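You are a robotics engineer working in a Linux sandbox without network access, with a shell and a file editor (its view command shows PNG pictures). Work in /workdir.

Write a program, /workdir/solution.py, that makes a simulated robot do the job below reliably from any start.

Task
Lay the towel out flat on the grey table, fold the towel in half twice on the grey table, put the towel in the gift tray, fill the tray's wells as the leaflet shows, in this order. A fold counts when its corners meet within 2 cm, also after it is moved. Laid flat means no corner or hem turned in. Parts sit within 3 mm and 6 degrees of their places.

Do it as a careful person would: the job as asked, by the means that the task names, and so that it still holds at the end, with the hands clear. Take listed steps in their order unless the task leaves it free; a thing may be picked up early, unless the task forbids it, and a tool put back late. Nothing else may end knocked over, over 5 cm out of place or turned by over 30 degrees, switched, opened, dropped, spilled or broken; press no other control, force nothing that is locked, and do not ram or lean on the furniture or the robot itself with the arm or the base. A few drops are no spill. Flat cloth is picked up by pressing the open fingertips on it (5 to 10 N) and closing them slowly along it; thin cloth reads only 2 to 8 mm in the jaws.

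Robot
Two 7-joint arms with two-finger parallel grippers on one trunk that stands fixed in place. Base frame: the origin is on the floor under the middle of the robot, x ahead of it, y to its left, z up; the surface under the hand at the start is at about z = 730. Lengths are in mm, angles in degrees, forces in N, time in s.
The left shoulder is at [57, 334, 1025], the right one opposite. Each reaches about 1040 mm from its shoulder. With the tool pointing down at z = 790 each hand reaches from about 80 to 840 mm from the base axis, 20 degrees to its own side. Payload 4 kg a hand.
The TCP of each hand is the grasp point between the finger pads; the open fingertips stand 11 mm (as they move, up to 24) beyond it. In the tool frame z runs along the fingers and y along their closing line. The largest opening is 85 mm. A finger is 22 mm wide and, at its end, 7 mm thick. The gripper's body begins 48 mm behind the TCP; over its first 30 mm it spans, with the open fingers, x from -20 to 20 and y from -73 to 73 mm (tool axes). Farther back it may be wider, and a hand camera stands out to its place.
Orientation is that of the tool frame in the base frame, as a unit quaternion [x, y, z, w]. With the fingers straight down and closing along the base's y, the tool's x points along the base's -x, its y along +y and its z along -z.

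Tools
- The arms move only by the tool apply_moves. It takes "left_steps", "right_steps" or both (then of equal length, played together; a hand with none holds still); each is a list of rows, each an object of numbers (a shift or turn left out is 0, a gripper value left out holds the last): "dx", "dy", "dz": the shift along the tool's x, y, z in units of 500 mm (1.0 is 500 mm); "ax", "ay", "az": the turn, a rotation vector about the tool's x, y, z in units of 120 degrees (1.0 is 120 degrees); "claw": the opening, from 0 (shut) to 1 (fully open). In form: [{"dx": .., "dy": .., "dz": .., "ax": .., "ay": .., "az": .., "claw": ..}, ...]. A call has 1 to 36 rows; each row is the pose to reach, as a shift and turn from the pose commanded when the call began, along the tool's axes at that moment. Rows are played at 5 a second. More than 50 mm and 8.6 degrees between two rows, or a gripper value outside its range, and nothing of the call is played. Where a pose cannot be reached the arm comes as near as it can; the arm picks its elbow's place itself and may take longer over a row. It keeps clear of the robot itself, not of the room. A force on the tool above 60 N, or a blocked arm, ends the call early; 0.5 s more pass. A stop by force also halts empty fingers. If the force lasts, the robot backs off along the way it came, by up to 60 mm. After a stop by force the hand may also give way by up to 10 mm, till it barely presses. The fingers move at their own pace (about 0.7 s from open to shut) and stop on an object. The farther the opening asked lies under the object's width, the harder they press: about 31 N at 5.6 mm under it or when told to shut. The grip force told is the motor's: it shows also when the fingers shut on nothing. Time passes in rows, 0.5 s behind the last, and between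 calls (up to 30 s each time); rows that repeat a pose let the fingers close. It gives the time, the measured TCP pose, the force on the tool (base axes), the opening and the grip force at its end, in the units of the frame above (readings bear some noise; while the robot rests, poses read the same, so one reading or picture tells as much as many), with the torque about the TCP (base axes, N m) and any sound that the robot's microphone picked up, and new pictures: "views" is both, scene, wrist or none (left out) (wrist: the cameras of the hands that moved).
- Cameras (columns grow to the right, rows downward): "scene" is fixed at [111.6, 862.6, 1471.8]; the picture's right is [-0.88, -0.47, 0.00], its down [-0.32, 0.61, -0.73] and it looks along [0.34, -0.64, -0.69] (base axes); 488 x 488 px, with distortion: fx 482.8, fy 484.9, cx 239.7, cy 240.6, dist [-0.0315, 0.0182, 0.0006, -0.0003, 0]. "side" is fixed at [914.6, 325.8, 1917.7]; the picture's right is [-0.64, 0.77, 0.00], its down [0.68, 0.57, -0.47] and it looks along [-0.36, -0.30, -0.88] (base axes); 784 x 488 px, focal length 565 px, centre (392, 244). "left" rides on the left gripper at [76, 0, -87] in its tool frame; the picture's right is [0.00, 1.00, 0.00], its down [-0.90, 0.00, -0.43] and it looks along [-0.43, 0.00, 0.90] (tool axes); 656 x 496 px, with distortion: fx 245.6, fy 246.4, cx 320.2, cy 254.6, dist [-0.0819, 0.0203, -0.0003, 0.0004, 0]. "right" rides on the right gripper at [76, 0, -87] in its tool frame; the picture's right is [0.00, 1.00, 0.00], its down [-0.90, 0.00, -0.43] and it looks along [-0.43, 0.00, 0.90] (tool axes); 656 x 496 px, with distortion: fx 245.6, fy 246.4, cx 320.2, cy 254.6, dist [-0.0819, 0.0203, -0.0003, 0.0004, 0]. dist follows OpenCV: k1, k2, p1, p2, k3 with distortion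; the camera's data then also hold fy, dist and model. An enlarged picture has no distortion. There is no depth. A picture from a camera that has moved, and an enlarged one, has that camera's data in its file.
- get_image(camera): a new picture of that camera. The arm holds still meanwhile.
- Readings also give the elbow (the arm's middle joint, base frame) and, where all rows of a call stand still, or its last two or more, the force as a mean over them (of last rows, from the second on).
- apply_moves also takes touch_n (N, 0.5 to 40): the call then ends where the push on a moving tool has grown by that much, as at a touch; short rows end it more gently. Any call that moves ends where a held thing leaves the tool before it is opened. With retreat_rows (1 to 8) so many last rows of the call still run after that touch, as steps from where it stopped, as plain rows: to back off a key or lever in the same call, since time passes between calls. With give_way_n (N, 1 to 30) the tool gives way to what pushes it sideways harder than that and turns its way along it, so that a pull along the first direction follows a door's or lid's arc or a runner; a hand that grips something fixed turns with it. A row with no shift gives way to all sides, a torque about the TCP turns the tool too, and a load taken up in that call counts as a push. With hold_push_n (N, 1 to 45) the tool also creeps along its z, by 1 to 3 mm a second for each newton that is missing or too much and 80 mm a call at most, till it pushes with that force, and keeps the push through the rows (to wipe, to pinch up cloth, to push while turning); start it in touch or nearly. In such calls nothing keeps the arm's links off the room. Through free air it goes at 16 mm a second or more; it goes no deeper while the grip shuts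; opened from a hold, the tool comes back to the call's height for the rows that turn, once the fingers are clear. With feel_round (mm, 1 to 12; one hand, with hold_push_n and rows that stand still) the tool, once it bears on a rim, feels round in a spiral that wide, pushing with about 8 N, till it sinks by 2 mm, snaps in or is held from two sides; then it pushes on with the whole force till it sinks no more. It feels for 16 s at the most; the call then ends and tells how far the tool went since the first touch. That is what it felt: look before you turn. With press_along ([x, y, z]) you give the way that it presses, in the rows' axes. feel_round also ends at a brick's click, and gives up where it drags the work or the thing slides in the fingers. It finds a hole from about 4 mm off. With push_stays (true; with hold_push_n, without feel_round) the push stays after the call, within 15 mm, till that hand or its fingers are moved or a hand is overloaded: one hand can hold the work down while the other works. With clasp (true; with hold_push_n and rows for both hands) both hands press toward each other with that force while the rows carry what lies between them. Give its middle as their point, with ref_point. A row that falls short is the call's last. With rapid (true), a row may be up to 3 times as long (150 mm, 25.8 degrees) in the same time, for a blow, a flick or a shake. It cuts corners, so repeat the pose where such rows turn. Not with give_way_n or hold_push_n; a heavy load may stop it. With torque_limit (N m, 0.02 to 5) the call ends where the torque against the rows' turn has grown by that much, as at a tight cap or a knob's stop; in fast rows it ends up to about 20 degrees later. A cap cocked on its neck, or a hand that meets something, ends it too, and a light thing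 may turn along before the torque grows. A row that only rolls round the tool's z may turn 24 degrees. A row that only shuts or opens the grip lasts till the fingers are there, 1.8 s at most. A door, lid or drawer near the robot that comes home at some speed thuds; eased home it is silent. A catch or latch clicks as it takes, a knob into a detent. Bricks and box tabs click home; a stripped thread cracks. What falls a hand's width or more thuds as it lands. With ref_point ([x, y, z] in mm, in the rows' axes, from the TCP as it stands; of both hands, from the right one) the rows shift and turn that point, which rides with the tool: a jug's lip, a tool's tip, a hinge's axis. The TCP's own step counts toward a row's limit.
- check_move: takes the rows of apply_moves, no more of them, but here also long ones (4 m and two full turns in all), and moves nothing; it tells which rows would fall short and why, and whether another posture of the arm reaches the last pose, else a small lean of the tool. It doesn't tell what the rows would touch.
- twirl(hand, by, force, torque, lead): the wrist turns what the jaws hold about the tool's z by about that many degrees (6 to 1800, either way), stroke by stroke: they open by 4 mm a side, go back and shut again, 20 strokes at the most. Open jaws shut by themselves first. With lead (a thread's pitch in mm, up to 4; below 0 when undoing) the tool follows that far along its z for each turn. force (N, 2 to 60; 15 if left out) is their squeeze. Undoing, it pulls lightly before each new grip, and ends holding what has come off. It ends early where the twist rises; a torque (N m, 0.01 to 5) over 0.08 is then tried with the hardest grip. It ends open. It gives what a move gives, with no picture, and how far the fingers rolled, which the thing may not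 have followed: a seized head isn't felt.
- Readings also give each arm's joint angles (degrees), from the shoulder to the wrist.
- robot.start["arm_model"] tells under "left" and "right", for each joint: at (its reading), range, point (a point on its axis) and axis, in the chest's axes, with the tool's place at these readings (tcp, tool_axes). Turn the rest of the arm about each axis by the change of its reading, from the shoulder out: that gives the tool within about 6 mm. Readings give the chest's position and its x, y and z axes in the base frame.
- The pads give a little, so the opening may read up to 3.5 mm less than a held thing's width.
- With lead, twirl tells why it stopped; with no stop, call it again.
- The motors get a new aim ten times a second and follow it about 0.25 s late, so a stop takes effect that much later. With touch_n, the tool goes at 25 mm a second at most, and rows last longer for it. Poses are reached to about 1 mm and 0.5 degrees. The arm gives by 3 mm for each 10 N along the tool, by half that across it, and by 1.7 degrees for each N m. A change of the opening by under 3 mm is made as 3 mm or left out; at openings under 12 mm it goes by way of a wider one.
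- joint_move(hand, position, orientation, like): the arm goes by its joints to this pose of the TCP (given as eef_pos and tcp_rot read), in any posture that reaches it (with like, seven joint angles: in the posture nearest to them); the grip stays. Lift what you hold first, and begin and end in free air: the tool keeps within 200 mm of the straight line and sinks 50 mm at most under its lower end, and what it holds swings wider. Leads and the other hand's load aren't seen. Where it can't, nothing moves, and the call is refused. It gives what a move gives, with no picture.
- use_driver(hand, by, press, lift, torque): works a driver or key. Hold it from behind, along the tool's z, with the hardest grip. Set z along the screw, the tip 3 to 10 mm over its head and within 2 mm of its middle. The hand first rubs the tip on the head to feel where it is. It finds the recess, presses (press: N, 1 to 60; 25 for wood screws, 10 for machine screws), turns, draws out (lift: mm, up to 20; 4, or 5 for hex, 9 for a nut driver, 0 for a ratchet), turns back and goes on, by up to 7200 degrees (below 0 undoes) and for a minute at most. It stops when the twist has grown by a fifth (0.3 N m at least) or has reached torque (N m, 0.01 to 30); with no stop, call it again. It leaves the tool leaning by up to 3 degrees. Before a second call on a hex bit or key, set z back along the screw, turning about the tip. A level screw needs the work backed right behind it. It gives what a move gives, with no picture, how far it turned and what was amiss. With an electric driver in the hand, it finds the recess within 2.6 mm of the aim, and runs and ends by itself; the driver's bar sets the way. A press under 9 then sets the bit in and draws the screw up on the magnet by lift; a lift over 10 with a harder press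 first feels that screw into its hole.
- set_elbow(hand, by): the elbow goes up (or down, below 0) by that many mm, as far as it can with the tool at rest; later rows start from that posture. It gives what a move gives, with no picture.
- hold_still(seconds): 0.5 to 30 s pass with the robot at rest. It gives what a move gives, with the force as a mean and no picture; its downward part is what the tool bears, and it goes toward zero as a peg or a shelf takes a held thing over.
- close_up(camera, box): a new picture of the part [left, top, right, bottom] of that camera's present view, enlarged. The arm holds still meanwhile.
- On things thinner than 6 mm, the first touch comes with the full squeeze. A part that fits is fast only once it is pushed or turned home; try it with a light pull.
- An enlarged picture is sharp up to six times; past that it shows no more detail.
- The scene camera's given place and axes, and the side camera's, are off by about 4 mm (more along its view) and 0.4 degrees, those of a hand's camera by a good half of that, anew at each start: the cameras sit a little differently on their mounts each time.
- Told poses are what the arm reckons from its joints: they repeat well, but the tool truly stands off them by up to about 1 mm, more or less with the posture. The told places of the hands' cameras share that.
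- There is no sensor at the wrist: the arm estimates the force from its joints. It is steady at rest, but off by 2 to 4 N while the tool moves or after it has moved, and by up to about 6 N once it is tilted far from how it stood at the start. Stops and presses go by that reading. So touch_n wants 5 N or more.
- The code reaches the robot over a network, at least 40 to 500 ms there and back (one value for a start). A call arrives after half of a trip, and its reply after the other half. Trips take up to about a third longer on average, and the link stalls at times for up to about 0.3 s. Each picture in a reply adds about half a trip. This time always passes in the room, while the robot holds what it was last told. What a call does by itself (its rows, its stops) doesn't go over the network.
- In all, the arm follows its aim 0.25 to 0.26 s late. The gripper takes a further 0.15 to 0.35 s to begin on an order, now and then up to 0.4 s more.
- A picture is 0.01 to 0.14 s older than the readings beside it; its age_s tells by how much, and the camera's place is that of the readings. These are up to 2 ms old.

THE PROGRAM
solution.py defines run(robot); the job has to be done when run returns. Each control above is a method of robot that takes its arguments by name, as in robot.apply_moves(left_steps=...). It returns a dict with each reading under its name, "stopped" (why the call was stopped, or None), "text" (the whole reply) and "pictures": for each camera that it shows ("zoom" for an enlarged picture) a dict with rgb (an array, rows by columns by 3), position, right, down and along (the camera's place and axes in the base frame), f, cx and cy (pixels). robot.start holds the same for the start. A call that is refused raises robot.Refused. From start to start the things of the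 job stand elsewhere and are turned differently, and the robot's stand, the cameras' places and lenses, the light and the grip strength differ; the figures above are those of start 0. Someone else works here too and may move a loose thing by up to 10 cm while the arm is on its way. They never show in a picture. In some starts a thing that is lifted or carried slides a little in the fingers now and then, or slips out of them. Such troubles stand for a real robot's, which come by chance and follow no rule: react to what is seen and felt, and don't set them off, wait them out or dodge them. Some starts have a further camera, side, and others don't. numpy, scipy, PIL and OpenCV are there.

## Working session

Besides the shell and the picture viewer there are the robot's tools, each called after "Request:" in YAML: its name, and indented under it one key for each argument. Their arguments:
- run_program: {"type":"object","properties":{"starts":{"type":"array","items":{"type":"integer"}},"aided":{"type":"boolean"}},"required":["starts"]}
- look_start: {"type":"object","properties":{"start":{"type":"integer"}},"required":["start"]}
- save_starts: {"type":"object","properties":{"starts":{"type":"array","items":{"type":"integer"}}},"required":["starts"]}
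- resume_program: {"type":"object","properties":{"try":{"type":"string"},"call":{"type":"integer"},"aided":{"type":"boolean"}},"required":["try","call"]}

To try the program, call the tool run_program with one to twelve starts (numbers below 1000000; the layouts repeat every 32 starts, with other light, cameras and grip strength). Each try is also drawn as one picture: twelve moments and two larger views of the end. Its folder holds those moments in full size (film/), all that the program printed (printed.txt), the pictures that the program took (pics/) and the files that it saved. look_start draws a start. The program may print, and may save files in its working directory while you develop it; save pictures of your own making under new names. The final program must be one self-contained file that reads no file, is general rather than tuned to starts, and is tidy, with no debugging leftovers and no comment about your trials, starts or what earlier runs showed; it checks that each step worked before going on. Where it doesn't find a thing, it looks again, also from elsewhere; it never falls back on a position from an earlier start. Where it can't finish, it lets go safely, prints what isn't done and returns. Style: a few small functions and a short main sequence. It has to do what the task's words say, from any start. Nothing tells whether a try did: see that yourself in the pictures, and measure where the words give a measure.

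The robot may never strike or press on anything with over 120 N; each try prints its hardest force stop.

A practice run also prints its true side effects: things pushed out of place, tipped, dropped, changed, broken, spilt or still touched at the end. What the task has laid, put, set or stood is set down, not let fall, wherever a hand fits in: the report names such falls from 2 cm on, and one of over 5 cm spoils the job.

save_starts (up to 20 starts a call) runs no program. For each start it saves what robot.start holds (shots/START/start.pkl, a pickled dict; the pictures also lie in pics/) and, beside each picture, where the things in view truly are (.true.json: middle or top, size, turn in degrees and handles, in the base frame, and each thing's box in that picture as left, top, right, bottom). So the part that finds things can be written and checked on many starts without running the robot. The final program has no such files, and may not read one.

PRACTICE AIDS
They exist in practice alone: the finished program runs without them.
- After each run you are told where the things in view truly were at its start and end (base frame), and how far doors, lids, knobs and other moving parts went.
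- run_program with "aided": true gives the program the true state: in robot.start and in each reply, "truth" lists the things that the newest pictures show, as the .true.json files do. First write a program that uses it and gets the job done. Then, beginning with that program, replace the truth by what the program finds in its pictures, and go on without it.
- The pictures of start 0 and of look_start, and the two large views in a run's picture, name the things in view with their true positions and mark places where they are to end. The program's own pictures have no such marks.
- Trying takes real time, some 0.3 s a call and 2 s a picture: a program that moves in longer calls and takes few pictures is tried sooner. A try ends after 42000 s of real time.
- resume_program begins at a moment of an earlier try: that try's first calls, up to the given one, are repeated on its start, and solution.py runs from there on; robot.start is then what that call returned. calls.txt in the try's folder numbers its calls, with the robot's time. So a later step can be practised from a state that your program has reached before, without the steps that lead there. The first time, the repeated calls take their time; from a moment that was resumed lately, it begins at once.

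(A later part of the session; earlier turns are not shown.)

```bash
cd /workdir; wc -l src/*.py; cat src/a_core.py
```

```text
  338 src/a_core.py
  117 src/b_site.py
  617 src/c_cloth.py
  149 src/d_seeparts.py
  331 src/e_parts.py
   32 src/f_main.py
 1584 total
"""Lays the towel out, folds it twice, puts it in the gift tray and fills the tray's wells.

Lengths are in mm and angles in degrees, in the base frame. A pose is the array
[x, y, z, yaw, lean along x, lean along y] of a hand whose fingers point down; its
place is that of the shut fingertips.
"""
import itertools

import cv2
import numpy as np
from scipy import ndimage, optimize
from scipy.spatial.transform import Rotation

BOTH = ("left", "right")
OTHER = {"left": "right", "right": "left"}
SIDE = {"left": 1, "right": -1}
SHOULDER = {"left": np.array([57, 334, 1025]), "right": np.array([57, -334, 1025])}
REACH = (265, 722)           # from the shoulder to the wrist's middle
UPPER_ARM, FOREARM, WRIST_BEND = 420, 314, 113
TIP = 24.5                   # from the TCP to the shut fingertips
WRIST = 310 + TIP            # from the wrist's middle to the shut fingertips
CAMERA = (76, 87 + TIP)      # a hand's camera stands this far beside and behind them
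FINGER = ((13, (41, 52), 100), (15, (41, 72), 62), (21, (41, 76), 45))   # half width, y span, z from the camera
ELBOW_UP = [0, 20, 0, 80, 0, 80, 0]
TABLE, LEAFLET_TOP = 730, 995
X, Y = np.array([1., 0.]), np.array([0., 1.])


class Failed(Exception):
    """A step did not work out."""


# ---------------------------------------------------------------- geometry

def unit(v):
    return np.asarray(v, float) / max(np.linalg.norm(v), 1e-9)


def length(v):
    return np.linalg.norm(v, axis=-1)


def heading(angle):
    return np.array([np.cos(np.radians(angle)), np.sin(np.radians(angle))])


def bearing(v):
    return np.degrees(np.arctan2(v[1], v[0]))


def across(v):
    return np.array([-v[1], v[0]])


def turning(angle):
    return np.array([heading(angle), heading(angle + 90)]).T


def nearest(angle, to, period=360):
    """The angle, less whole periods, that is nearest to another."""
    return to + (angle - to + period / 2) % period - period / 2


def pose(xy, z, yaw=0., lean=(0., 0.)):
    return np.array([xy[0], xy[1], z, yaw, lean[0], lean[1]], float)


def shifted(p, xy=(0, 0), z=0):
    return p + pose(xy, z)


def leaning(lean):
    return Rotation.from_rotvec([lean[1], -lean[0], 0], degrees=True)


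def axes(p):
    """The tool's x, y and z at a pose, as columns."""
    turn = leaning(p[4:]) * Rotation.from_euler("z", p[3], degrees=True)
    return turn.as_matrix() @ np.diag([-1., 1., -1.])


def reaches(hand, p):
    """Whether the arm gets to a pose with its elbow up and its wrist not bent to the limit."""
    wrist = p[:3] - WRIST * axes(p)[:, 2] - SHOULDER[hand]
    out, far = length(wrist[:2]), length(wrist)
    if out < REACH[0] or far > REACH[1]:
        return False
    slope = np.arctan2(wrist[2], out) - np.arccos((FOREARM ** 2 + far ** 2 - UPPER_ARM ** 2) / (2 * FOREARM * far))
    return np.append(np.cos(slope) * unit(wrist[:2]), np.sin(slope)) @ axes(p)[:, 2] > np.cos(np.radians(WRIST_BEND))


def in_reach(hand, p, way=None):
    """The pose, leaning no more than the arm needs to get there (along a given way, or radially)."""
    way = unit(p[:2] - SHOULDER[hand][:2]) if way is None else way
    leans = (p + pose((0, 0), 0, 0, way * angle) for angle in sorted(range(-44, 45, 2), key=abs))
    return next((q for q in leans if reaches(hand, q)), p)


def easy_yaw(hand, xy):
    """The yaw in the middle of the wrist's range, with the camera facing away from the shoulder."""
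    return bearing(np.subtract(xy[:2], SHOULDER[hand][:2])) + 180 * SIDE[hand]


def maximise(score, start, step):
    options = {"initial_simplex": np.vstack([start, start + step * np.eye(len(start))]), "xatol": .02, "maxfev": 400}
    return optimize.minimize(lambda v: -score(v), start, method="Nelder-Mead", options=options).x


# ---------------------------------------------------------------- pictures

def project(cam, points):
    """Pixels of points in a picture."""
    v = np.asarray(points, float) - cam["position"]
    depth = np.maximum(v @ cam["along"], 1)
    x, y = v @ cam["right"] / depth, v @ cam["down"] / depth
    k1, k2 = cam.get("dist", (0, 0))[:2]
    r2 = x * x + y * y
    gain = 1 + k1 * r2 + k2 * r2 * r2
    return np.stack([cam["cx"] + cam["f"] * gain * x, cam["cy"] + cam.get("fy", cam["f"]) * gain * y], -1)


def shades(cam, image, xy, z):
    """Values of an image made from a picture, at places on a level plane."""
    pixel = project(cam, np.column_stack([xy, np.broadcast_to(z, len(xy))]))
    return ndimage.map_coordinates(image, pixel.T[::-1], order=1, mode="nearest")


def past_fingers(cam):
    """The pixels of a hand's picture that its open fingers leave free."""
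    free = np.ones(cam["rgb"].shape[:2], np.uint8)
    tool = np.array([[0, -.9, -.43], [1, 0, 0], [0, -.43, .9]]) @ [cam["right"], cam["down"], cam["along"]]
    for side in (1, -1):
        finger = [(x * half - CAMERA[0], y * side, z) for half, ys, z in FINGER for x in (1, -1) for y in ys]
        cv2.fillConvexPoly(free, cv2.convexHull(project(cam, cam["position"] + finger @ tool).astype(np.int32)), 0)
    return free


class Plan:
    """A picture as seen from straight above on a level plane; columns run along x, rows along y."""

    def __init__(self, cam, low, high, z, scale=1.):
        self.cam, self.low, self.z, self.scale = cam, np.asarray(low, float), z, scale
        x, y = np.meshgrid(*(np.arange(a, b, 1 / scale) for a, b in zip(low, high)))
        self.xy = np.dstack([x, y])
        pixel = project(cam, np.dstack([x, y, np.full_like(x, z)])).astype(np.float32)
        self.rgb = cv2.remap(cam["rgb"], pixel, None, cv2.INTER_LINEAR, borderMode=cv2.BORDER_REPLICATE)
        self.seen = cv2.remap(past_fingers(cam), pixel, None, cv2.INTER_NEAREST) > 0

    def places(self, pixels):
        return self.low + np.reshape(pixels, (-1, 2)) / self.scale

    def shows_whole(self, patch):
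        return not (morph(np.pad(patch, 1), cv2.MORPH_DILATE, 2) & ~np.pad(self.seen, 1)).any()

    def at(self, image, xy):
        """Values of an image of this plan at places."""
        pixel = (np.asarray(xy) - self.low) * self.scale
        return ndimage.map_coordinates(image.astype(np.float32), [pixel[..., 1], pixel[..., 0]], order=1)


def tints(rgb, grey=None):
    """Log brightness, and the log of red and blue over green, all against the table's grey."""
    r, g, b = np.moveaxis(np.log(blurred(rgb, .8) + 6), -1, 0)
    maps = np.array([g, r - g, b - g])
    if grey is None:
        grey = (abs(maps[1]) < .3) & (abs(maps[2]) < .3) & (g > np.log(50))
    return maps - np.median(maps[:, grey], axis=1)[:, None, None]


def blurred(image, sigma):
    return cv2.GaussianBlur(image.astype(np.float32), (0, 0), sigma)


def disc(radius):
    return cv2.getStructuringElement(cv2.MORPH_ELLIPSE, (2 * int(radius) + 1,) * 2)


def morph(image, operation, radius):
    if image.dtype == bool:
        return cv2.morphologyEx(image.astype(np.uint8), operation, disc(radius)) > 0
    return cv2.morphologyEx(image, operation, disc(radius))


def blobs(mask, least=1):
    """The connected patches of a mask, largest first."""
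    count, labels, stats, _ = cv2.connectedComponentsWithStats(mask.astype(np.uint8))
    order = sorted(range(1, count), key=lambda i: -stats[i, cv2.CC_STAT_AREA])
    return [labels == i for i in order[:12] if stats[i, cv2.CC_STAT_AREA] >= least]


def outline(mask):
    found, _ = cv2.findContours(mask.astype(np.uint8), cv2.RETR_EXTERNAL, cv2.CHAIN_APPROX_NONE)
    return max(found, key=cv2.contourArea)[:, 0]


# ---------------------------------------------------------------- the robot

class Hands:
    """Moves the two hands through poses and takes pictures with their cameras."""

    def __init__(self, robot):
        self.robot, self.now = robot, robot.start
        self.aim, self.lens = {}, {}
        self.free_to = np.inf                    # beyond this x the leaflet may stand
        for hand in BOTH:
            wrist_turn = SIDE[hand] * self.now[hand + "_joint angles"][6]
            self.aim[hand] = self.measured(hand, easy_yaw(hand, self.now[hand + "_eef_pos"]) - wrist_turn)

    def untwist(self):
        """Brings arms whose shoulders have wound backward into the usual posture."""
        for hand in BOTH:
            swing, bend = self.now[hand + "_joint angles"][:2]
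            if bend < 0 or abs(swing) > 110:
                self.lift([hand], max(1, TABLE + 340 - self.aim[hand][2]))
                place = [400, float(np.clip(self.aim[hand][1] * SIDE[hand], 300, 650) * SIDE[hand]), TABLE + 380]
                try:
                    self.now = self.robot.joint_move(hand=hand, position=place, orientation=[1, 0, 0, 0], like=ELBOW_UP)
                except self.robot.Refused as refusal:
                    print(f"The {hand} arm keeps its posture: {refusal}")
                self.aim[hand] = self.measured(hand, 180 * SIDE[hand])

    def measured(self, hand, near_yaw):
        turn = Rotation.from_quat(self.now[hand + "_tcp_rot"])
        z = turn.apply([0, 0, 1])
        lean = unit(z[:2]) * np.degrees(np.arccos(np.clip(-z[2], -1, 1)))
        yaw = bearing((leaning(lean).inv() * turn).apply([-1, 0, 0]))
        return np.array([*(self.now[hand + "_eef_pos"] + TIP * z), nearest(yaw, near_yaw), *lean])

    def width(self, hand):
        return self.now[hand + "_width"]

    def force(self, hand):
        return np.array(self.now[hand + "_contact_force"])

    def move(self, ways, step=45, claw=None, wait=0, **options):
        """Leads hands through their lists of poses in step; returns why they stopped early, or None."""
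        ways = {hand: np.vstack([self.aim[hand], way]) for hand, way in ways.items()}
        rows = {hand: [] for hand in ways}
        for k in range(1, max(map(len, ways.values()), default=0)):
            legs = [way[k] - way[k - 1] for way in ways.values()]
            count = max(max(length(d[:3]) / step, length(d[3:]) / 8) for d in legs)
            for hand, way in ways.items():
                rows[hand] += list(np.linspace(way[k - 1], way[k], max(1, int(np.ceil(count))) + 1)[1:])
        rows = {hand: part + part[-1:] * wait for hand, part in rows.items()}
        for first in range(0, max(map(len, rows.values()), default=0), 36):
            stopped = self.play({hand: part[first:first + 36] for hand, part in rows.items()}, claw, options)
            if stopped:
                return stopped

    def play(self, rows, claw, options):
        steps = {hand + "_steps": [self.row(hand, p, opening) for p, opening in zip(part, np.broadcast_to(claw, len(part)))]
                 for hand, part in rows.items()}
        try:
            self.now = self.robot.apply_moves(**steps, **options)
        except self.robot.Refused as refusal:
            return f"refused: {refusal}"
        reached = {hand: self.measured(hand, (self.aim[hand][3] + part[-1][3]) / 2) for hand, part in rows.items()}
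        off = [reached[hand] - part[-1] for hand, part in rows.items()]
        short = any(length(d[:3]) > 12 or length(d[3:]) > 4 for d in off)
        astray = self.now["stopped"] or short or "hold_push_n" in options
        self.aim.update(reached if astray else {hand: part[-1] for hand, part in rows.items()})
        return self.now["stopped"] or ("fell short" if short else None)

    def row(self, hand, p, claw):
        frame = axes(self.aim[hand])
        shift = frame.T @ (p[:3] - self.aim[hand][:3] - TIP * (axes(p) - frame)[:, 2]) / 500
        turn = Rotation.from_matrix(frame.T @ axes(p)).as_rotvec(degrees=True) / 120
        row = dict(zip(("dx", "dy", "dz", "ax", "ay", "az"), map(float, [*shift, *turn])))
        return row if claw is None else {**row, "claw": min(1., float(claw) / 85)}

    def grip(self, which, claw):
        """Opens or shuts the fingers and waits till they stand still."""
        self.move({hand: self.aim[hand] for hand in which}, claw=claw, wait=3)
        for _ in range(3):
            before = [self.width(hand) for hand in which]
            if all(abs(width - claw) < 4 for width in before):
                return
            self.move({hand: self.aim[hand] for hand in which})
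            if np.allclose(before, [self.width(hand) for hand in which], atol=.5):
                return

    def lift(self, which, by, **options):
        return self.move({hand: in_reach(hand, shifted(self.aim[hand], z=by)) for hand in which}, **options)

    def out_of_way(self, hand, y):
        """The goal, if it needs one, that takes the other hand clear of a hand at this y."""
        other = OTHER[hand]
        aside = in_reach(other, pose((380, y + 420 * SIDE[other]), TABLE + 290, 180 * SIDE[other]))
        return {other: aside} if (self.aim[other][1] - y) * SIDE[other] < 380 else {}

    def travel(self, goals, height=TABLE + 110, claw=None):
        """Up to a safe height, over to the goals and down to them; a hand with no goal stands aside."""
        if len(goals) == 1:
            (hand, goal), = goals.items()
            goals = {**goals, **self.out_of_way(hand, goal[1])}
        ways = {}
        for hand, goal in goals.items():
            start, safe = self.aim[hand], height
            if max(start[0], goal[0]) > self.free_to and abs(goal[1] - start[1]) > 90:
                safe = max(height, LEAFLET_TOP + 20)
            ways[hand] = [in_reach(hand, shifted(end, z=max(0, safe - end[2]))) for end in (start, goal)] + [goal]
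        stopped = self.move(ways, claw=claw)
        if stopped and length(self.aim["left"][:2] - self.aim["right"][:2]) < 350:
            self.part()
            return self.move({hand: way[1:] for hand, way in ways.items()}, claw=claw)
        return stopped

    def part(self):
        """Takes hands that are in each other's way up and toward their own sides."""
        self.move({hand: [shifted(self.aim[hand], z=40), shifted(self.aim[hand], 90 * SIDE[hand] * Y, 40)] for hand in BOTH})

    def look(self, hand, low, high, height, z=TABLE, turn=0, aside=0):
        """An enlarged picture of a rectangle from a camera this high above the table."""
        self.untwist()
        yaw = 180 * SIDE[hand] + turn
        xy = np.add(low, high) / 2 + (CAMERA[0] - .15 * height) * heading(yaw) + aside
        self.travel({hand: in_reach(hand, pose(xy, TABLE + height - CAMERA[1], yaw))}, claw=85)
        return self.zoom(hand, low, high, z)

    def picture(self, hand):
        cam = self.robot.get_image(camera=hand)["pictures"][hand]
        self.lens[hand] = cam, self.measured(hand, 0)
        return cam

    def zoom(self, hand, low, high, z):
        """An enlarged picture of a level rectangle."""
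        if hand not in self.lens:
            self.picture(hand)
        cam, then = self.lens[hand]
        here = self.measured(hand, 0)
        corners = np.array([[x, y, z] for x in (low[0], high[0]) for y in (low[1], high[1])])
        pixels = project(cam, (corners - here[:3]) @ axes(here) @ axes(then).T + then[:3])
        size = np.array(cam["rgb"].shape[1::-1])
        half = size * min(.5, max(np.ptp(pixels, axis=0) / size) / 2)
        middle = np.clip((pixels.min(0) + pixels.max(0)) / 2, half, size - half)
        box = [int(v) for v in (*(middle - half), *(middle + half))]
        return self.robot.close_up(camera=hand, box=box)["pictures"]["zoom"]
```

```bash
cd /workdir; cat src/e_parts.py; cat src/f_main.py
```

```text
# ---------------------------------------------------------------- handling the parts

HOLD = 17                    # how much of a part's top the fingers take for a well


def is_loose(site, part):
    """Whether a part is on the free table, not in the tray, on the leaflet or past an edge."""
    x, y = part.xy
    return x > site.near and site.right < y < site.left and (x < site.far or y > site.right + 340)


def look_at_thread(hands, spool):
    """Looks at a spool from one side after another till the colour of its thread is seen."""
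    low, high = spool.xy - 60, spool.xy + 60
    for side in (-X, Y, -Y, X):
        if not spool.threads:
            cam = hands.look("left" if spool.xy[1] > -150 else "right", low, high, 400, aside=170 * side - 60 * X)
            spool.threads = sum((p.threads for p in spools_in(cam, low, high) if length(p.xy - spool.xy) < 20), [])


def survey(hands, site, wanted, fallen=()):
    """The loose parts on the table, looked for from more places till the wanted ones are there."""
    seen = []
    for y in site.right + np.array([470, 160, 340]):
        for x in site.near + np.array([160, 440]):
            low, high = np.array([x - 185, y - 200]), np.array([x + 185, min(site.left + 15, y + 260)])
            cam = hands.look("left" if y > -150 else "right", low, high, 400)
            seen = merged(seen + [part for part in parts_in(cam, low, high, fallen) if is_loose(site, part)])
        parts = likeliest(seen, wanted)
        if len(parts) == len(wanted) and max(part.doubt for part in parts) < 1.5:
            break
    spools = [part for part in parts if part.kind == "spool"]
    for spool in spools:
        look_at_thread(hands, spool)
    name_spools(spools, [name for name in wanted if name in SPOOLS])
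    return parts


def grip_pose(hand, part, others):
    """The grip from above that keeps the fingers farthest from other parts."""
    easy = easy_yaw(hand, part.xy)
    if part.kind == "spool" and part.stands:
        yaws = easy + np.arange(-90, 90, 15)
    else:
        turns = (0, 90) if part.size[0] == part.size[1] else (90 * (part.size[0] < part.size[1]),)
        yaws = [nearest(part.turn + turn, easy, 180) for turn in turns]

    def placed(yaw):
        return in_reach(hand, pose(part.xy, TABLE + max(7, part.size[2] - 28), yaw), heading(yaw))

    def merit(yaw):
        fingers = [part.xy + side * 28 * heading(yaw + 90) for side in (1, -1)]
        room = min([60] + [length(other.xy - f) - max(other.size[:2]) / 2 for other in others for f in fingers])
        return min(room, 30) - abs(yaw - easy) / 20 - length(placed(yaw)[4:]) / 2

    return placed(max(yaws, key=merit))


def look_again(hands, hand, part, above):
    """Looks at a part from a pose above it and follows it if it has moved; returns whether it is there."""
    other_views = [pose((0, 0), 60, 0), pose((0, 0), 20, 40)]
    view = 0
    for _ in range(6):
        hands.travel({hand: above(part) + view}, claw=85)
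        low, high = part.xy - 70, part.xy + 70
        seen = parts_in(hands.zoom(hand, low, high, TABLE + 25), low, high, () if part.stands else [part.name])
        seen = min((p for p in seen if p.kind == part.kind), key=lambda p: length(p.xy - part.xy), default=None)
        if seen is None or length(seen.xy - part.xy) > 30:
            if not other_views:
                return False
            view = other_views.pop()
            continue
        moved = length(seen.xy - part.xy)
        part.xy, part.turn, part.size = seen.xy, seen.turn, seen.size
        if moved < 12:
            return True
    return False


def grasp(hands, hand, goal, width):
    """Comes down over a part and grips it; returns whether the fingers hold something that wide."""
    hands.move({hand: [shifted(goal, z=55), shifted(goal, z=36)]}, claw=width + 22)
    if not hands.move({hand: goal}, step=12):
        hands.grip([hand], width - 8)
        if abs(hands.width(hand) - width + 1) < 4:
            return True
    let_go(hands, [hand], width + 22)
    return False


def route(hands, part, others, goal):
    """A bend that keeps a part's way to a place clear of the leaflet, and how high it has to be lifted on that way."""
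    nearer, farther = sorted((part.xy, goal), key=lambda xy: xy[0])
    bend = np.array([np.clip(hands.free_to - 70, nearer[0], farther[0]), farther[1]])
    way = np.vstack([np.linspace(nearer, bend, 40), np.linspace(bend, farther, 20)])
    return bend, 55 if any(length(way - other.xy).min() < 42 + max(other.size[:2]) / 1.5 for other in others) else 10


def carry(hands, hand, part, others, xy, turn=None):
    """Stands a part somewhere else on the table."""
    if not look_again(hands, hand, part, lambda p: shifted(grip_pose(hand, p, others), z=90)):
        return False
    grip, width = grip_pose(hand, part, others), min(part.size[:2])
    if not grasp(hands, hand, grip, width):
        return False
    yaw = grip[3] + bearing(xy - SHOULDER[hand][:2]) - bearing(part.xy - SHOULDER[hand][:2])
    if turn is not None and not (part.kind == "spool" and part.stands):
        yaw = nearest(grip[3] + turn - part.turn, easy_yaw(hand, xy), 180)
    goal = pose(xy, grip[2], yaw, turning(yaw - grip[3]) @ grip[4:])
    bend, up = route(hands, part, others, xy)
    share = length(bend - part.xy) / max(1, length(bend - part.xy) + length(bend - xy))
    between = np.append(bend, (grip + share * (goal - grip))[2:])
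    path = [shifted(p, z=z) for p, z in ((grip, 10), (grip, up), (between, up), (goal, up), (goal, 6), (goal, .5))]
    stopped = hands.move({hand: path}, step=30, wait=1)
    let_go(hands, [hand], width + 20)
    part.xy, part.turn = xy, part.turn + yaw - grip[3]
    return not stopped


def stand_up(hands, part):
    """Grips a part that lies along y with the left hand leaning far over, and swings it upright."""
    if not look_again(hands, "left", part, lambda p: in_reach("left", pose(p.xy, TABLE + 120, 90))) or part.stands:
        return
    yaw, width = nearest(part.turn, 90, 180), part.size[1]
    if abs(yaw - 90) > 35:
        return
    grip = pose(part.xy - 5 * heading(yaw), TABLE + part.size[2] / 2, yaw, -58 * heading(yaw))
    upright = pose(part.xy, TABLE + SIZE[part.kind][2] / 2 - 6, yaw, 32 * heading(yaw))
    hands.travel({"left": shifted(grip, z=70)})
    if grasp(hands, "left", grip, width):
        if not hands.move({"left": [shifted(grip, z=22), shifted(upright, z=14)]}, wait=1):
            hands.move({"left": shifted(upright, z=-8)}, step=2, touch_n=5)
        hands.grip(["left"], width + 24)
        hands.lift(["left"], 90, step=25)


def in_the_way(site, xy):
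    return xy[1] < site.right + 560 and xy[0] < site.far + 70


def stand_aside(hands, site, part, parts):
    """Carries a part to the roomiest place nearby that the towel does not need."""
    others = [p for p in parts if p is not part]
    places = map(np.array, itertools.product(np.arange(site.near + 50, site.near + 560, 15),
                                             np.arange(site.right + 470, site.left - 45, 15)))
    places = [xy for xy in places if not in_the_way(site, xy - 20) and 290 < length(xy - SHOULDER["left"][:2]) < 700]
    xy = max(places, key=lambda xy: min([80] + [length(xy - p.xy) for p in others]) - length(xy - part.xy) / 30)
    return carry(hands, "left", part, others, xy)


def clear_room(hands, site):
    """Stands the parts aside that are where the towel is to lie."""
    parts, fallen = survey(hands, site, NAMES), set()
    for _ in range(12):
        part = next((p for p in parts if in_the_way(site, p.xy)), None)
        if part is None:
            return
        if not stand_aside(hands, site, part, parts):
            fallen.add(part.name)
            parts = survey(hands, site, NAMES, fallen)
    raise Failed("no room could be made for the towel")


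# ---------------------------------------------------------------- filling the wells

def well_in_view(hands, site, k):
    """Where the right hand's camera sees a well, and how clearly."""
    xy = site.well(k)
    cam = hands.zoom("right", xy - 45, xy + 45, RIM)
    tray, contrast = fit_wells(cam, site.tray, [k])
    return xy + tray[:2] - site.tray[:2], contrast


def measure_well(hands, site, k):
    """Fixes the tray's place by a well, seen from straight above with the hand turned both ways."""
    views = []
    for yaw in (-90, -270):
        hands.travel({"right": in_reach("right", pose(site.well(k), RIM + 75, yaw))}, claw=85)
        views.append(well_in_view(hands, site, k))
    (first, second), contrasts = zip(*views)
    site.tray[:2] += (first + second) / 2 - site.well(k)
    return min(contrasts) > .3 and length(first - second) < 12


def take_centred(hands, part, lean):
    """Grips a part's top with the right hand, first crosswise so that it stands in the middle of the fingers."""
    if not (look_again(hands, "right", part, lambda p: in_reach("right", pose(p.xy, TABLE + 120, -180))) and part.stands):
        return False
    turn = 0 if part.kind == "spool" else part.turn + 90 * (part.size[0] < part.size[1])
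    yaw, height = nearest(turn, -180, 180 if part.kind == "soap" else 90), TABLE + part.size[2] - HOLD
    if not grasp(hands, "right", pose(part.xy, height, yaw + 90), max(part.size[:2])):
        return False
    hands.grip(["right"], 85)
    hands.move({"right": pose(part.xy, height, yaw, lean)})
    hands.grip(["right"], min(part.size[:2]) - 8)
    return abs(hands.width("right") - min(part.size[:2]) + 1) < 4


def peck_in(hands, seat):
    """Lowers the held part at places round a well's middle till it sinks in; sliding on the rim would tip it."""
    width = hands.width("right")
    for offset in [0 * X] + [radius * heading(a) for radius, step in ((.9, 60), (1.8, 30)) for a in range(0, 360, step)]:
        raised = shifted(hands.aim["right"], z=2.5)
        aside = shifted(seat, offset, raised[2] - seat[2])
        hands.move({"right": [raised, aside, aside, shifted(seat, offset, -5)]}, step=2, touch_n=5)
        if abs(hands.width("right") - width) > 3:
            return False
        if hands.measured("right", -180)[2] < seat[2] + 12:
            return True
    return False


def insert(hands, site, k, seat):
    """Carries the held part low over the tray and puts it in a well; returns whether it went in."""
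    start, over = hands.aim["right"], shifted(seat, z=RIM - WELL_FLOOR + 13)
    edge = pose((start[0], min(start[1], site.right + 45)), start[2] + 12, seat[3], seat[4:])
    beside = shifted(over, turning(site.tray[2]) @ (-15, 55))
    if hands.move({"right": [shifted(start, z=12), edge, shifted(edge, z=31), beside]}, step=25):
        return False
    if length(well_in_view(hands, site, k)[0] - seat[:2]) > 7:
        return False
    return not hands.move({"right": [shifted(over, 45 * Y), over]}, step=15, wait=1) and peck_in(hands, seat)


def is_seated(hands, seat):
    """Feels for the top of a part in its well with the shut fingers, which also presses it home."""
    top = shifted(seat, z=HOLD)
    hands.move({"right": shifted(top, z=28)}, step=25)
    hands.grip(["right"], 0)
    touched = hands.move({"right": shifted(top, z=-6)}, step=3, touch_n=6)
    height = hands.measured("right", -180)[2] - top[2]
    hands.move({"right": shifted(top, z=55)}, step=25)
    return touched and abs(height) < 3


def put_back(hands, part):
    """Stands a part that the right hand still holds where it was taken."""
    if hands.width("right") > min(part.size[:2]) - 5:
        here = hands.aim["right"]
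        home = pose(part.xy, TABLE + part.size[2] - HOLD, here[3], here[4:])
        hands.move({"right": [shifted(here, z=home[2] + 62 - here[2]), shifted(home, z=62), shifted(home, z=16)]}, step=30)
        hands.move({"right": shifted(home, z=-4)}, step=3, touch_n=5)
    let_go(hands, ["right"], min(part.size[:2]) + 20)


def fallen_in_tray(hands, site, k):
    """The part meant for a well if it has fallen into or onto the tray, seen last from right above it."""
    part, middle, kind = None, site.tray[:2], kind_of(NAMES[k])
    for height in (400, 330):
        low, high = middle - 200, middle + 200
        parts = [p for p in parts_in(hands.look("right", low, high, height), low, high, [NAMES[k]])
                 if p.kind == kind and (abs(site.from_tray(p.xy)) < TRAY / 2 + 10).all()
                 and all(length(p.xy - site.well(j)) > 18 for j in range(k))]
        if not parts:
            break
        part, middle = parts[0], parts[0].xy
    return part


def fish_out(hands, site, part):
    """Takes a part out of the tray, with the fingers clear of the walls, and sets it down at the relay."""
    inside = site.from_tray(part.xy)
    on_strip, round_top = inside[1] < WELL_ROW + 25, part.kind == "spool" and part.stands

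    def merit(way):
        fingers = inside + np.outer((1, -1), (way[1] / 2 + 16) * heading(way[0] + 90 - site.tray[2]))
        room = abs(fingers[:, 1] - WELL_ROW).min() - 25 if on_strip else ((135, 111) - abs(fingers - BED)).min() - 5
        return min(room, 0) - way[1] / 9

    turn = site.tray[2] if round_top else part.turn
    yaw, width = max((turn, part.size[1]), (turn + 90, part.size[0]), key=merit)
    yaw = nearest(yaw, easy_yaw("right", part.xy), 180)
    grip = in_reach("right", pose(part.xy, RIM + 5 if on_strip else TRAY_FLOOR + 14, yaw), heading(yaw))
    hands.travel({"right": shifted(grip, z=55), **hands.out_of_way("right", site.relay()[1])}, claw=width + 20)
    hands.move({"right": grip}, step=5, touch_n=6)
    hands.grip(["right"], 18)
    if hands.width("right") > 22:
        high, down = RIM + 60 - grip[2], pose(site.relay(), grip[2], yaw, grip[4:])
        if not hands.move({"right": [shifted(grip, z=high), shifted(down, z=high), shifted(down, z=10)]}, step=25):
            hands.move({"right": shifted(down, z=TABLE + 2 - grip[2])}, step=3, touch_n=5)
    let_go(hands, ["right"], width + 20)


def to_relay(hands, site, name, parts):
    """Brings a part of this name to the relay, upright; returns it, or None where the table needs a new look."""
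    relay = site.relay()
    part = min((p for p in parts if p.name == name), key=lambda p: length(p.xy - relay), default=None)
    crowding = [p for p in parts if p is not part and length(p.xy - relay) < 85]
    if part is None or not all(stand_aside(hands, site, p, parts) for p in crowding):
        return None
    turn = site.tray[2] if part.stands else 90
    if length(part.xy - relay) > 25 or not part.stands and abs(nearest(turn - part.turn, 0, 180)) > 25:
        hand = "left" if length(part.xy - SHOULDER["left"][:2]) < 700 or part.xy[1] > 0 else "right"
        if not carry(hands, hand, part, [p for p in parts if p is not part], relay, turn):
            return None
    return part if part.stands else stand_up(hands, part)


def fill_well(hands, site, k, part):
    if not measure_well(hands, site, k):
        return False
    yaw = site.tray[2] - 180
    seat = in_reach("right", pose(site.well(k), WELL_FLOOR + part.size[2] - HOLD, yaw), heading(yaw))
    if not (take_centred(hands, part, seat[4:]) and insert(hands, site, k, seat)):
        put_back(hands, part)
        return False
    hands.grip(["right"], min(part.size) + 10)
    if is_seated(hands, seat):
        return True
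    fish_out(hands, site, Part(part.kind, site.well(k), site.tray[2], SIZE[part.kind]))
    return False


def fill_wells(hands, site):
    parts = survey(hands, site, NAMES)
    for k, name in enumerate(NAMES):
        for _ in range(10):
            part = to_relay(hands, site, name, parts)
            if part and fill_well(hands, site, k, part):
                parts.remove(part)
                break
            if part:
                site.measure_tray(hands, k)
            fallen = fallen_in_tray(hands, site, k)
            if fallen:
                fish_out(hands, site, fallen)
            parts = survey(hands, site, NAMES[k:], [name])
        else:
            raise Failed(f"well {k + 1} ({name}) and those after it are still empty")


# ---------------------------------------------------------------- the job

def pack_towel(hands, site):
    """Lays the towel flat, folds it twice and puts it in the tray, beginning anew where a step went wrong."""
    lay_flat(hands, site, False)
    while trouble := fold_and_pack(hands, site):
        print(f"Beginning anew at {hands.now['clock']:.0f} s: {trouble}.")
        set_down(hands, site)
        lay_flat(hands, site, True)


def hands_clear(hands):
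    """Lowers what a hand still holds till it touches, lets go and lifts both hands."""
    for hand in BOTH:
        if hands.now[hand + "_gripper_force"] > 5 and hands.width(hand) > 1:
            hands.move({hand: shifted(hands.aim[hand], z=TABLE + 10 - hands.aim[hand][2])}, step=5, touch_n=5)
            let_go(hands, [hand], hands.width(hand) + 25)
        hands.lift([hand], max(1, TABLE + 200 - hands.aim[hand][2]))


def run(robot):
    hands = Hands(robot)
    steps = {"making room": clear_room, "folding and packing the towel": pack_towel, "filling the wells": fill_wells}
    try:
        site = Site(hands)
        for name in list(steps):
            steps[name](hands, site)
            del steps[name]
        print("Done: the folded towel is in the gift tray and the six wells are filled.")
    except (Failed, robot.Refused) as trouble:
        print(f"Not done: {', '.join(steps)} ({trouble}).")
    hands_clear(hands)
```

```bash
cd /workdir; cat src/b_site.py src/d_seeparts.py
```

```text
# ---------------------------------------------------------------- the table and the tray

TRAY = np.array([282, 286])
RIM, TRAY_FLOOR, WELL_FLOOR = TABLE + 30, TABLE + 5, TABLE + 10
SPOOLS = ("teal", "yellow", "cream")
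SIZE = {"cedar": (28, 28, 44), "soap": (54, 26, 45), **dict.fromkeys(("spool", *SPOOLS), (30, 30, 46))}
NAMES = (*SPOOLS, "cedar", "cedar", "soap")                          # the leaflet's order of filling
WELLS = tuple(zip(NAMES, (-112.5, -71.5, -30.5, 9.5, 48.5, 100.5)))  # their wells, along the row
WELL_ROW = -114              # the row, from the tray's middle
BED = np.array([0, 26])      # middle of the towel's compartment, from the tray's middle


class Site:
    """Where the tray and the free part of the table beside it are."""

    def __init__(self, hands):
        hands.untwist()
        self.find_tray(hands, (480, -300), (560, -80), (480, -520))
        self.far = hands.free_to = self.tray[0] + TRAY[0] / 2 + 12
        hands.travel({"left": in_reach("left", pose((self.tray[0], self.right + 450), TABLE + 375, 180))})
        plan = Plan(hands.picture("left"), (self.far - 430, self.right + 30), (self.far, self.right + 850), TABLE, .5)
        self.near = first_edge(plan, 0, -1, self.far - 300, slice(0, 250))
        self.left = first_edge(plan, 1, 1, self.right + 600, slice(70, None))
        self.middle = np.array([(self.near + self.far) / 2, np.clip(self.right + 245, -160, 340)])

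    def find_tray(self, hands, *places):
        for x, y in places:
            hands.travel({"right": in_reach("right", pose((x, y), TABLE + 375, -180)),
                          "left": in_reach("left", pose((440, y + 620), TABLE + 375, 180))}, TABLE + 280, claw=85)
            match, self.tray = tray_in(hands.picture("right"), (120, -980), (900, 330))
            if match > 1:
                self.right = max(self.in_tray(TRAY / 2)[1], self.in_tray(TRAY / (-2, 2))[1])
                return
        raise Failed("the gift tray was not found")

    def measure_tray(self, hands, filled):
        """Finds the tray anew and fixes its place by the wells that are still empty."""
        self.find_tray(hands, *(self.tray[:2] + (20, y) for y in (0, -120, 120)))
        row = self.in_tray((0, WELL_ROW))
        cam = hands.look("right", row - (150, 60), row + (150, 60), 300, RIM)
        self.tray, _ = fit_wells(cam, self.tray, range(filled, len(WELLS)))

    def relay(self):
        """The place beside the tray where the hands pass parts to each other."""
        return np.array([self.middle[0], np.clip(80, self.right + 90, self.right + 450)])

    def from_tray(self, xy):
        return (xy - self.tray[:2]) @ turning(self.tray[2])

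    def well(self, k):
        return self.in_tray((WELLS[k][1], WELL_ROW))

    def in_tray(self, xy):
        """A place given from the tray's middle along its sides."""
        return self.tray[:2] + turning(self.tray[2]) @ xy


def well_rim(k):
    """Points on a well's rim, from the tray's middle, with their outward normals."""
    name, x = WELLS[k]
    half = np.array(SIZE[name][:2]) / 2 + .5
    if name in SPOOLS:
        normals = heading(np.arange(0, 360, 9)).T
        return (x, WELL_ROW) + half * normals, normals
    sides = [(n, t) for n in (X, Y, -X, -Y) for t in np.linspace(-.8, .8, 10)]
    return np.array([(x, WELL_ROW) + half * (n + t * across(n)) for n, t in sides]), np.array([n for n, _ in sides])


def tray_in(cam, low, high):
    """Rough middle and turn of the tray within a rectangle, with the match: a wooden square with a row of holes."""
    plan = Plan(cam, low, high, RIM, .5)
    bright, red, blue = tints(plan.rgb)
    wood, best = np.clip(red - blue, 0, .35) * plan.seen, (0, None)
    for turn in range(-24, 25, 3):
        x, y = np.meshgrid(np.arange(-170, 171, 2), np.arange(-170, 171, 2))
        x, y = np.moveaxis(np.dstack([x, y]) @ turning(turn), -1, 0)
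        square = (abs(x) < TRAY[0] / 2) & (abs(y) < TRAY[1] / 2)
        strip = (abs(x) < TRAY[0] / 2 - 4) & (abs(y - WELL_ROW) < 24)
        holes = sum(length(np.dstack([(x - at) / SIZE[name][0], (y - WELL_ROW) / SIZE[name][1]])) < .55
                    for name, at in WELLS)
        match = cv2.matchTemplate(wood, square.astype(np.float32), cv2.TM_CCOEFF_NORMED)
        pattern = (strip * (holes[strip].mean() - holes)).astype(np.float32)
        match += np.clip(cv2.matchTemplate(bright, pattern, cv2.TM_CCORR) / (pattern ** 2).sum(), 0, .3) * 2
        _, score, _, at = cv2.minMaxLoc(match)
        if score > best[0]:
            best = score, np.array([*(plan.places(at)[0] + 170), turn])
    return best


def fit_wells(cam, tray, which):
    """The tray's middle and turn that lay these empty wells' rims on a picture's edges, and how clear they are."""
    rims, normals = map(np.vstack, zip(*map(well_rim, which)))
    middle, bright = rims.mean(0), tints(cam["rgb"], np.ones(cam["rgb"].shape[:2], bool))[0]

    def contrast(v, gap):
        ring = [v[:2] + (rims - middle + side * normals) * (1 + v[3] / 100) @ turning(v[2]).T for side in (gap, -gap)]
        outer, inner = (shades(cam, bright, xy, RIM) for xy in ring)
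        return np.tanh(6 * (outer - inner)).mean() - .002 * (v[2] - tray[2]) ** 2 - .002 * v[3] ** 2

    v = np.array([*(tray[:2] + turning(tray[2]) @ middle), tray[2], 0])
    v = max((v + (x, y, 0, 0) for x, y in itertools.product(range(-16, 17, 2), repeat=2)), key=lambda u: contrast(u, 2.5))
    for gap in (2.5, 1.2, .6):
        v = maximise(lambda u: contrast(u, gap), v, gap / 2)
    turn = v[2] if len(which) > 1 else tray[2]
    return np.array([*(v[:2] - turning(turn) @ middle), turn]), contrast(v, 1.5)


def first_edge(plan, axis, way, start, band):
    """Where the table ends: the first long straight edge met when going from a start along an axis."""
    maps = tints(plan.rgb)
    steps = np.gradient(maps[:, band] if axis == 0 else maps[:, :, band], axis=2 - axis)
    strength = abs(np.median(steps, axis=1 + axis)).sum(0)
    places = plan.xy[0, :, 0] if axis == 0 else plan.xy[:, 0, 1]
    strength[(places - start) * way < 0] = 0
    peaks = (strength > .35 * strength.max()) & (strength == ndimage.maximum_filter1d(strength, 7))
    return way * min(way * places[peaks])

# ---------------------------------------------------------------- seeing the parts

THREAD = {"teal": (-.4, 0), "yellow": (.1, -.7), "cream": (0, -.15)}      # tints of red and blue


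class Part:
    """A spool, block or soap bar: its middle, the bearing of its first side, and its sides with the upright one last.

    The first side of a part that lies is the one that should be upright.
    """

    def __init__(self, kind, xy, turn, size, threads=(), doubt=0.):
        self.kind, self.name, self.xy, self.turn, self.size = kind, kind, xy, turn, size
        self.threads, self.doubt = list(threads), doubt

    @property
    def stands(self):
        return self.size[2] == SIZE[self.kind][2]


def onto(cam, points, z):
    """Where points appear on a level plane."""
    rays = points - cam["position"]
    return cam["position"][:2] + rays[:, :2] * (z - cam["position"][2]) / rays[:, 2:]


def fit_block(plan, patch, kind, fallen):
    """The block whose outline best covers a patch; it stands unless it may have fallen."""
    ways = heading(np.arange(0, 360, 7.5))
    ring = plan.places(outline(patch))
    extent, fits = (ring @ ways).max(0), []
    wide, deep, high = SIZE[kind]
    for size in {SIZE[kind], (high, wide, deep), (high, deep, wide)} if kind in fallen else [SIZE[kind]]:
        box = np.array(list(itertools.product((-.5, .5), (-.5, .5), (0, 1)))) * size

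        def misfit(v):
            corners = np.column_stack([v[:2] + box[:, :2] @ turning(v[2]).T, TABLE + box[:, 2]])
            return np.append((onto(plan.cam, corners, plan.z) @ ways).max(0) + v[3] - extent, 2 * v[3])

        turn = min(range(0, 180, 6), key=lambda a: abs(misfit(np.array([*ring.mean(0), a, 0]))).sum())
        fit = optimize.least_squares(misfit, [*ring.mean(0), turn, 0], loss="soft_l1", f_scale=.5)
        fits.append(Part(kind, fit.x[:2], fit.x[2], size, doubt=abs(fit.fun).mean() + .2 * (size != SIZE[kind])))
    return min(fits, key=lambda part: part.doubt)


def blocks_in(cam, low, high, fallen):
    """Cedar blocks and soap bars: patches of their colour, with or without the faces that the light has paled."""
    plan = Plan(cam, low, high, TABLE + 22, 1.5)
    bright, red, blue = tints(plan.rgb)
    glare = morph(bright, cv2.MORPH_TOPHAT, 30) > .2
    colours = {"cedar": ((red > .15) & (blue < 0) & (-blue < 1.3 * red), (red > .1) & (blue < 0) & (-blue < 2 * red),
                         red - blue > .17),
               "soap": ((blue > .12) & (red > .04), (blue > .12) & (red > .04), red + 2 * blue > .18)}
    for kind, (pure, typical, pale) in colours.items():
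        for mask, bridge in ((pure, 2), (pure | pale, 2), (pure | pale, 7), (pure | pale | glare, 2)):
            for patch in blobs(morph(morph(mask, cv2.MORPH_CLOSE, bridge), cv2.MORPH_OPEN, 2), 1000):
                if typical[patch].mean() > .2 and patch.sum() < 12000 and plan.shows_whole(patch):
                    yield fit_block(plan, patch, kind, fallen)


def thread_of(plan, xy):
    """The colour of a standing spool's thread, if the camera sees past its flange and the light does not wash it out."""
    facing = bearing(plan.cam["position"][:2] - xy)
    points = np.array([[*(xy + 12 * heading(facing + a)), TABLE + z] for a in (-30, 0, 30) for z in range(8, 36, 3)])
    places = onto(plan.cam, points, plan.z)
    places = places[(length(places - xy) > 18) & (plan.at(plan.rgb[..., 1], places) < 240)]
    return [[np.median(plan.at(image, places)) for image in tints(plan.rgb)[1:]]] if len(places) > 9 else []


def spools_in(cam, low, high):
    """Standing spools, known by the dark bore in their bright flange."""
    plan = Plan(cam, low, high, TABLE + SIZE["spool"][2], 2)
    bright, red, blue = tints(plan.rgb)
    smooth = cv2.GaussianBlur(bright, (0, 0), 1.5)
    ring = cv2.circle(np.zeros((49, 49), np.uint8), (24, 24), 19, 1, 9)
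    flange = cv2.erode(np.where(plan.seen, smooth, -1), ring, borderValue=-1)
    depth = (flange - smooth) * (flange > -.25) * (cv2.dilate(abs(red), ring) < .2) * (cv2.dilate(blue, ring) < .15)
    for row, column in np.argwhere((depth > .28) & (depth == cv2.dilate(depth, disc(24)))):
        around = np.s_[max(row - 14, 0):row + 15, max(column - 14, 0):column + 15]
        weight = np.clip(flange[row, column] - depth[row, column] / 2 - smooth[around], 0, depth[row, column] / 4)
        xy = np.average(plan.xy[around].reshape(-1, 2), axis=0, weights=weight.ravel())
        unevenness = cv2.dilate(smooth, ring)[row, column] - flange[row, column]
        yield Part("spool", xy, 0, SIZE["spool"], thread_of(plan, xy), 4 * unevenness / depth[row, column])


def lying_spools_in(cam, low, high, name, others):
    """The spool of this colour if it lies: thread with an edge on either side, between two pale flanges."""
    plan = Plan(cam, low, high, TABLE + 20)
    maps = bright, red, blue = tints(plan.rgb)
    thread = {"teal": red < -.12, "yellow": blue < -.7, "cream": (abs(red) < .2) & (abs(blue + .22) < .25)}[name]
    thread &= np.all([plan.seen] + [length(plan.xy - part.xy) > 22 for part in others], axis=0)
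    slopes, pale = np.stack(np.gradient(maps, axis=(2, 1)), -1), bright + np.minimum(blue, 0)
    grid, matches = np.dstack(np.meshgrid(np.arange(-30, 31), np.arange(-30, 31))), []

    def mean(image, turn, middle, half):
        box = (abs(grid @ turning(turn) - middle) < half).all(-1)
        return cv2.filter2D(image.astype(np.float32), -1, box / box.sum())

    for turn in range(0, 180, 6):
        on, off = (np.tanh(12 * np.linalg.norm(slopes @ way, axis=0)) for way in turning(turn).T)
        sides, ends = (morph(np.maximum(edge, 0), cv2.MORPH_DILATE, 2) for edge in (off - on, on - off))
        match = mean(thread, turn, (0, 0), (16, 10))
        for s in (1, -1):
            flange = mean(pale, turn, (21 * s, 0), (1.5, 11)) - mean(pale, turn, (13 * s, 0), (3, 10))
            match *= mean(sides, turn, (0, 13 * s), (16, 1)) * mean(ends, turn, (23 * s, 0), (1, 12))
            match *= np.clip(.5 + 2 * flange, 0, 1)
        matches.append((match.max(), turn, plan.xy.reshape(-1, 2)[match.argmax()]))
    match, turn, xy = max(matches, key=lambda found: found[0])
    if match > .1:
        yield Part("spool", xy, turn, SIZE["spool"][::-1], [THREAD[name]], 2.5 - 2 * match)


def merged(parts):
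    """The best of the sightings at each place, with all the thread colours seen there."""
    kept = []
    for part in sorted((p for p in parts if p.doubt < 2.5), key=lambda p: p.doubt):
        twin = next((p for p in kept if length(p.xy - part.xy) < 22), None)
        if twin:
            twin.threads += part.threads
        else:
            kept.append(part)
    return kept


def parts_in(cam, low, high, fallen):
    """The parts that a picture shows in a rectangle, the surest first; only those named as fallen may lie."""
    parts = merged([*spools_in(cam, low, high), *blocks_in(cam, low, high, fallen)])
    return merged(parts + [p for name in SPOOLS if name in fallen for p in lying_spools_in(cam, low, high, name, parts)])


def kind_of(name):
    return "spool" if name in SPOOLS else name


def likeliest(parts, wanted):
    """No more of the surest parts of each kind than are wanted."""
    kinds = list(map(kind_of, wanted))
    return [part for kind in dict.fromkeys(kinds) for part in [p for p in parts if p.kind == kind][:kinds.count(kind)]]


def name_spools(spools, names):
    """Gives the spools the names that suit their threads best; a single one of unknown colour gets the last name."""
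    known = [p for p in spools if p.threads]
    order = min(itertools.permutations(names),
                key=lambda order: sum(length(np.mean(p.threads, 0) - THREAD[n]) ** 2 for p, n in zip(known, order)))
    for part, name in zip(known + [p for p in spools if not p.threads and len(known) == len(names) - 1], order):
        part.name = name
```

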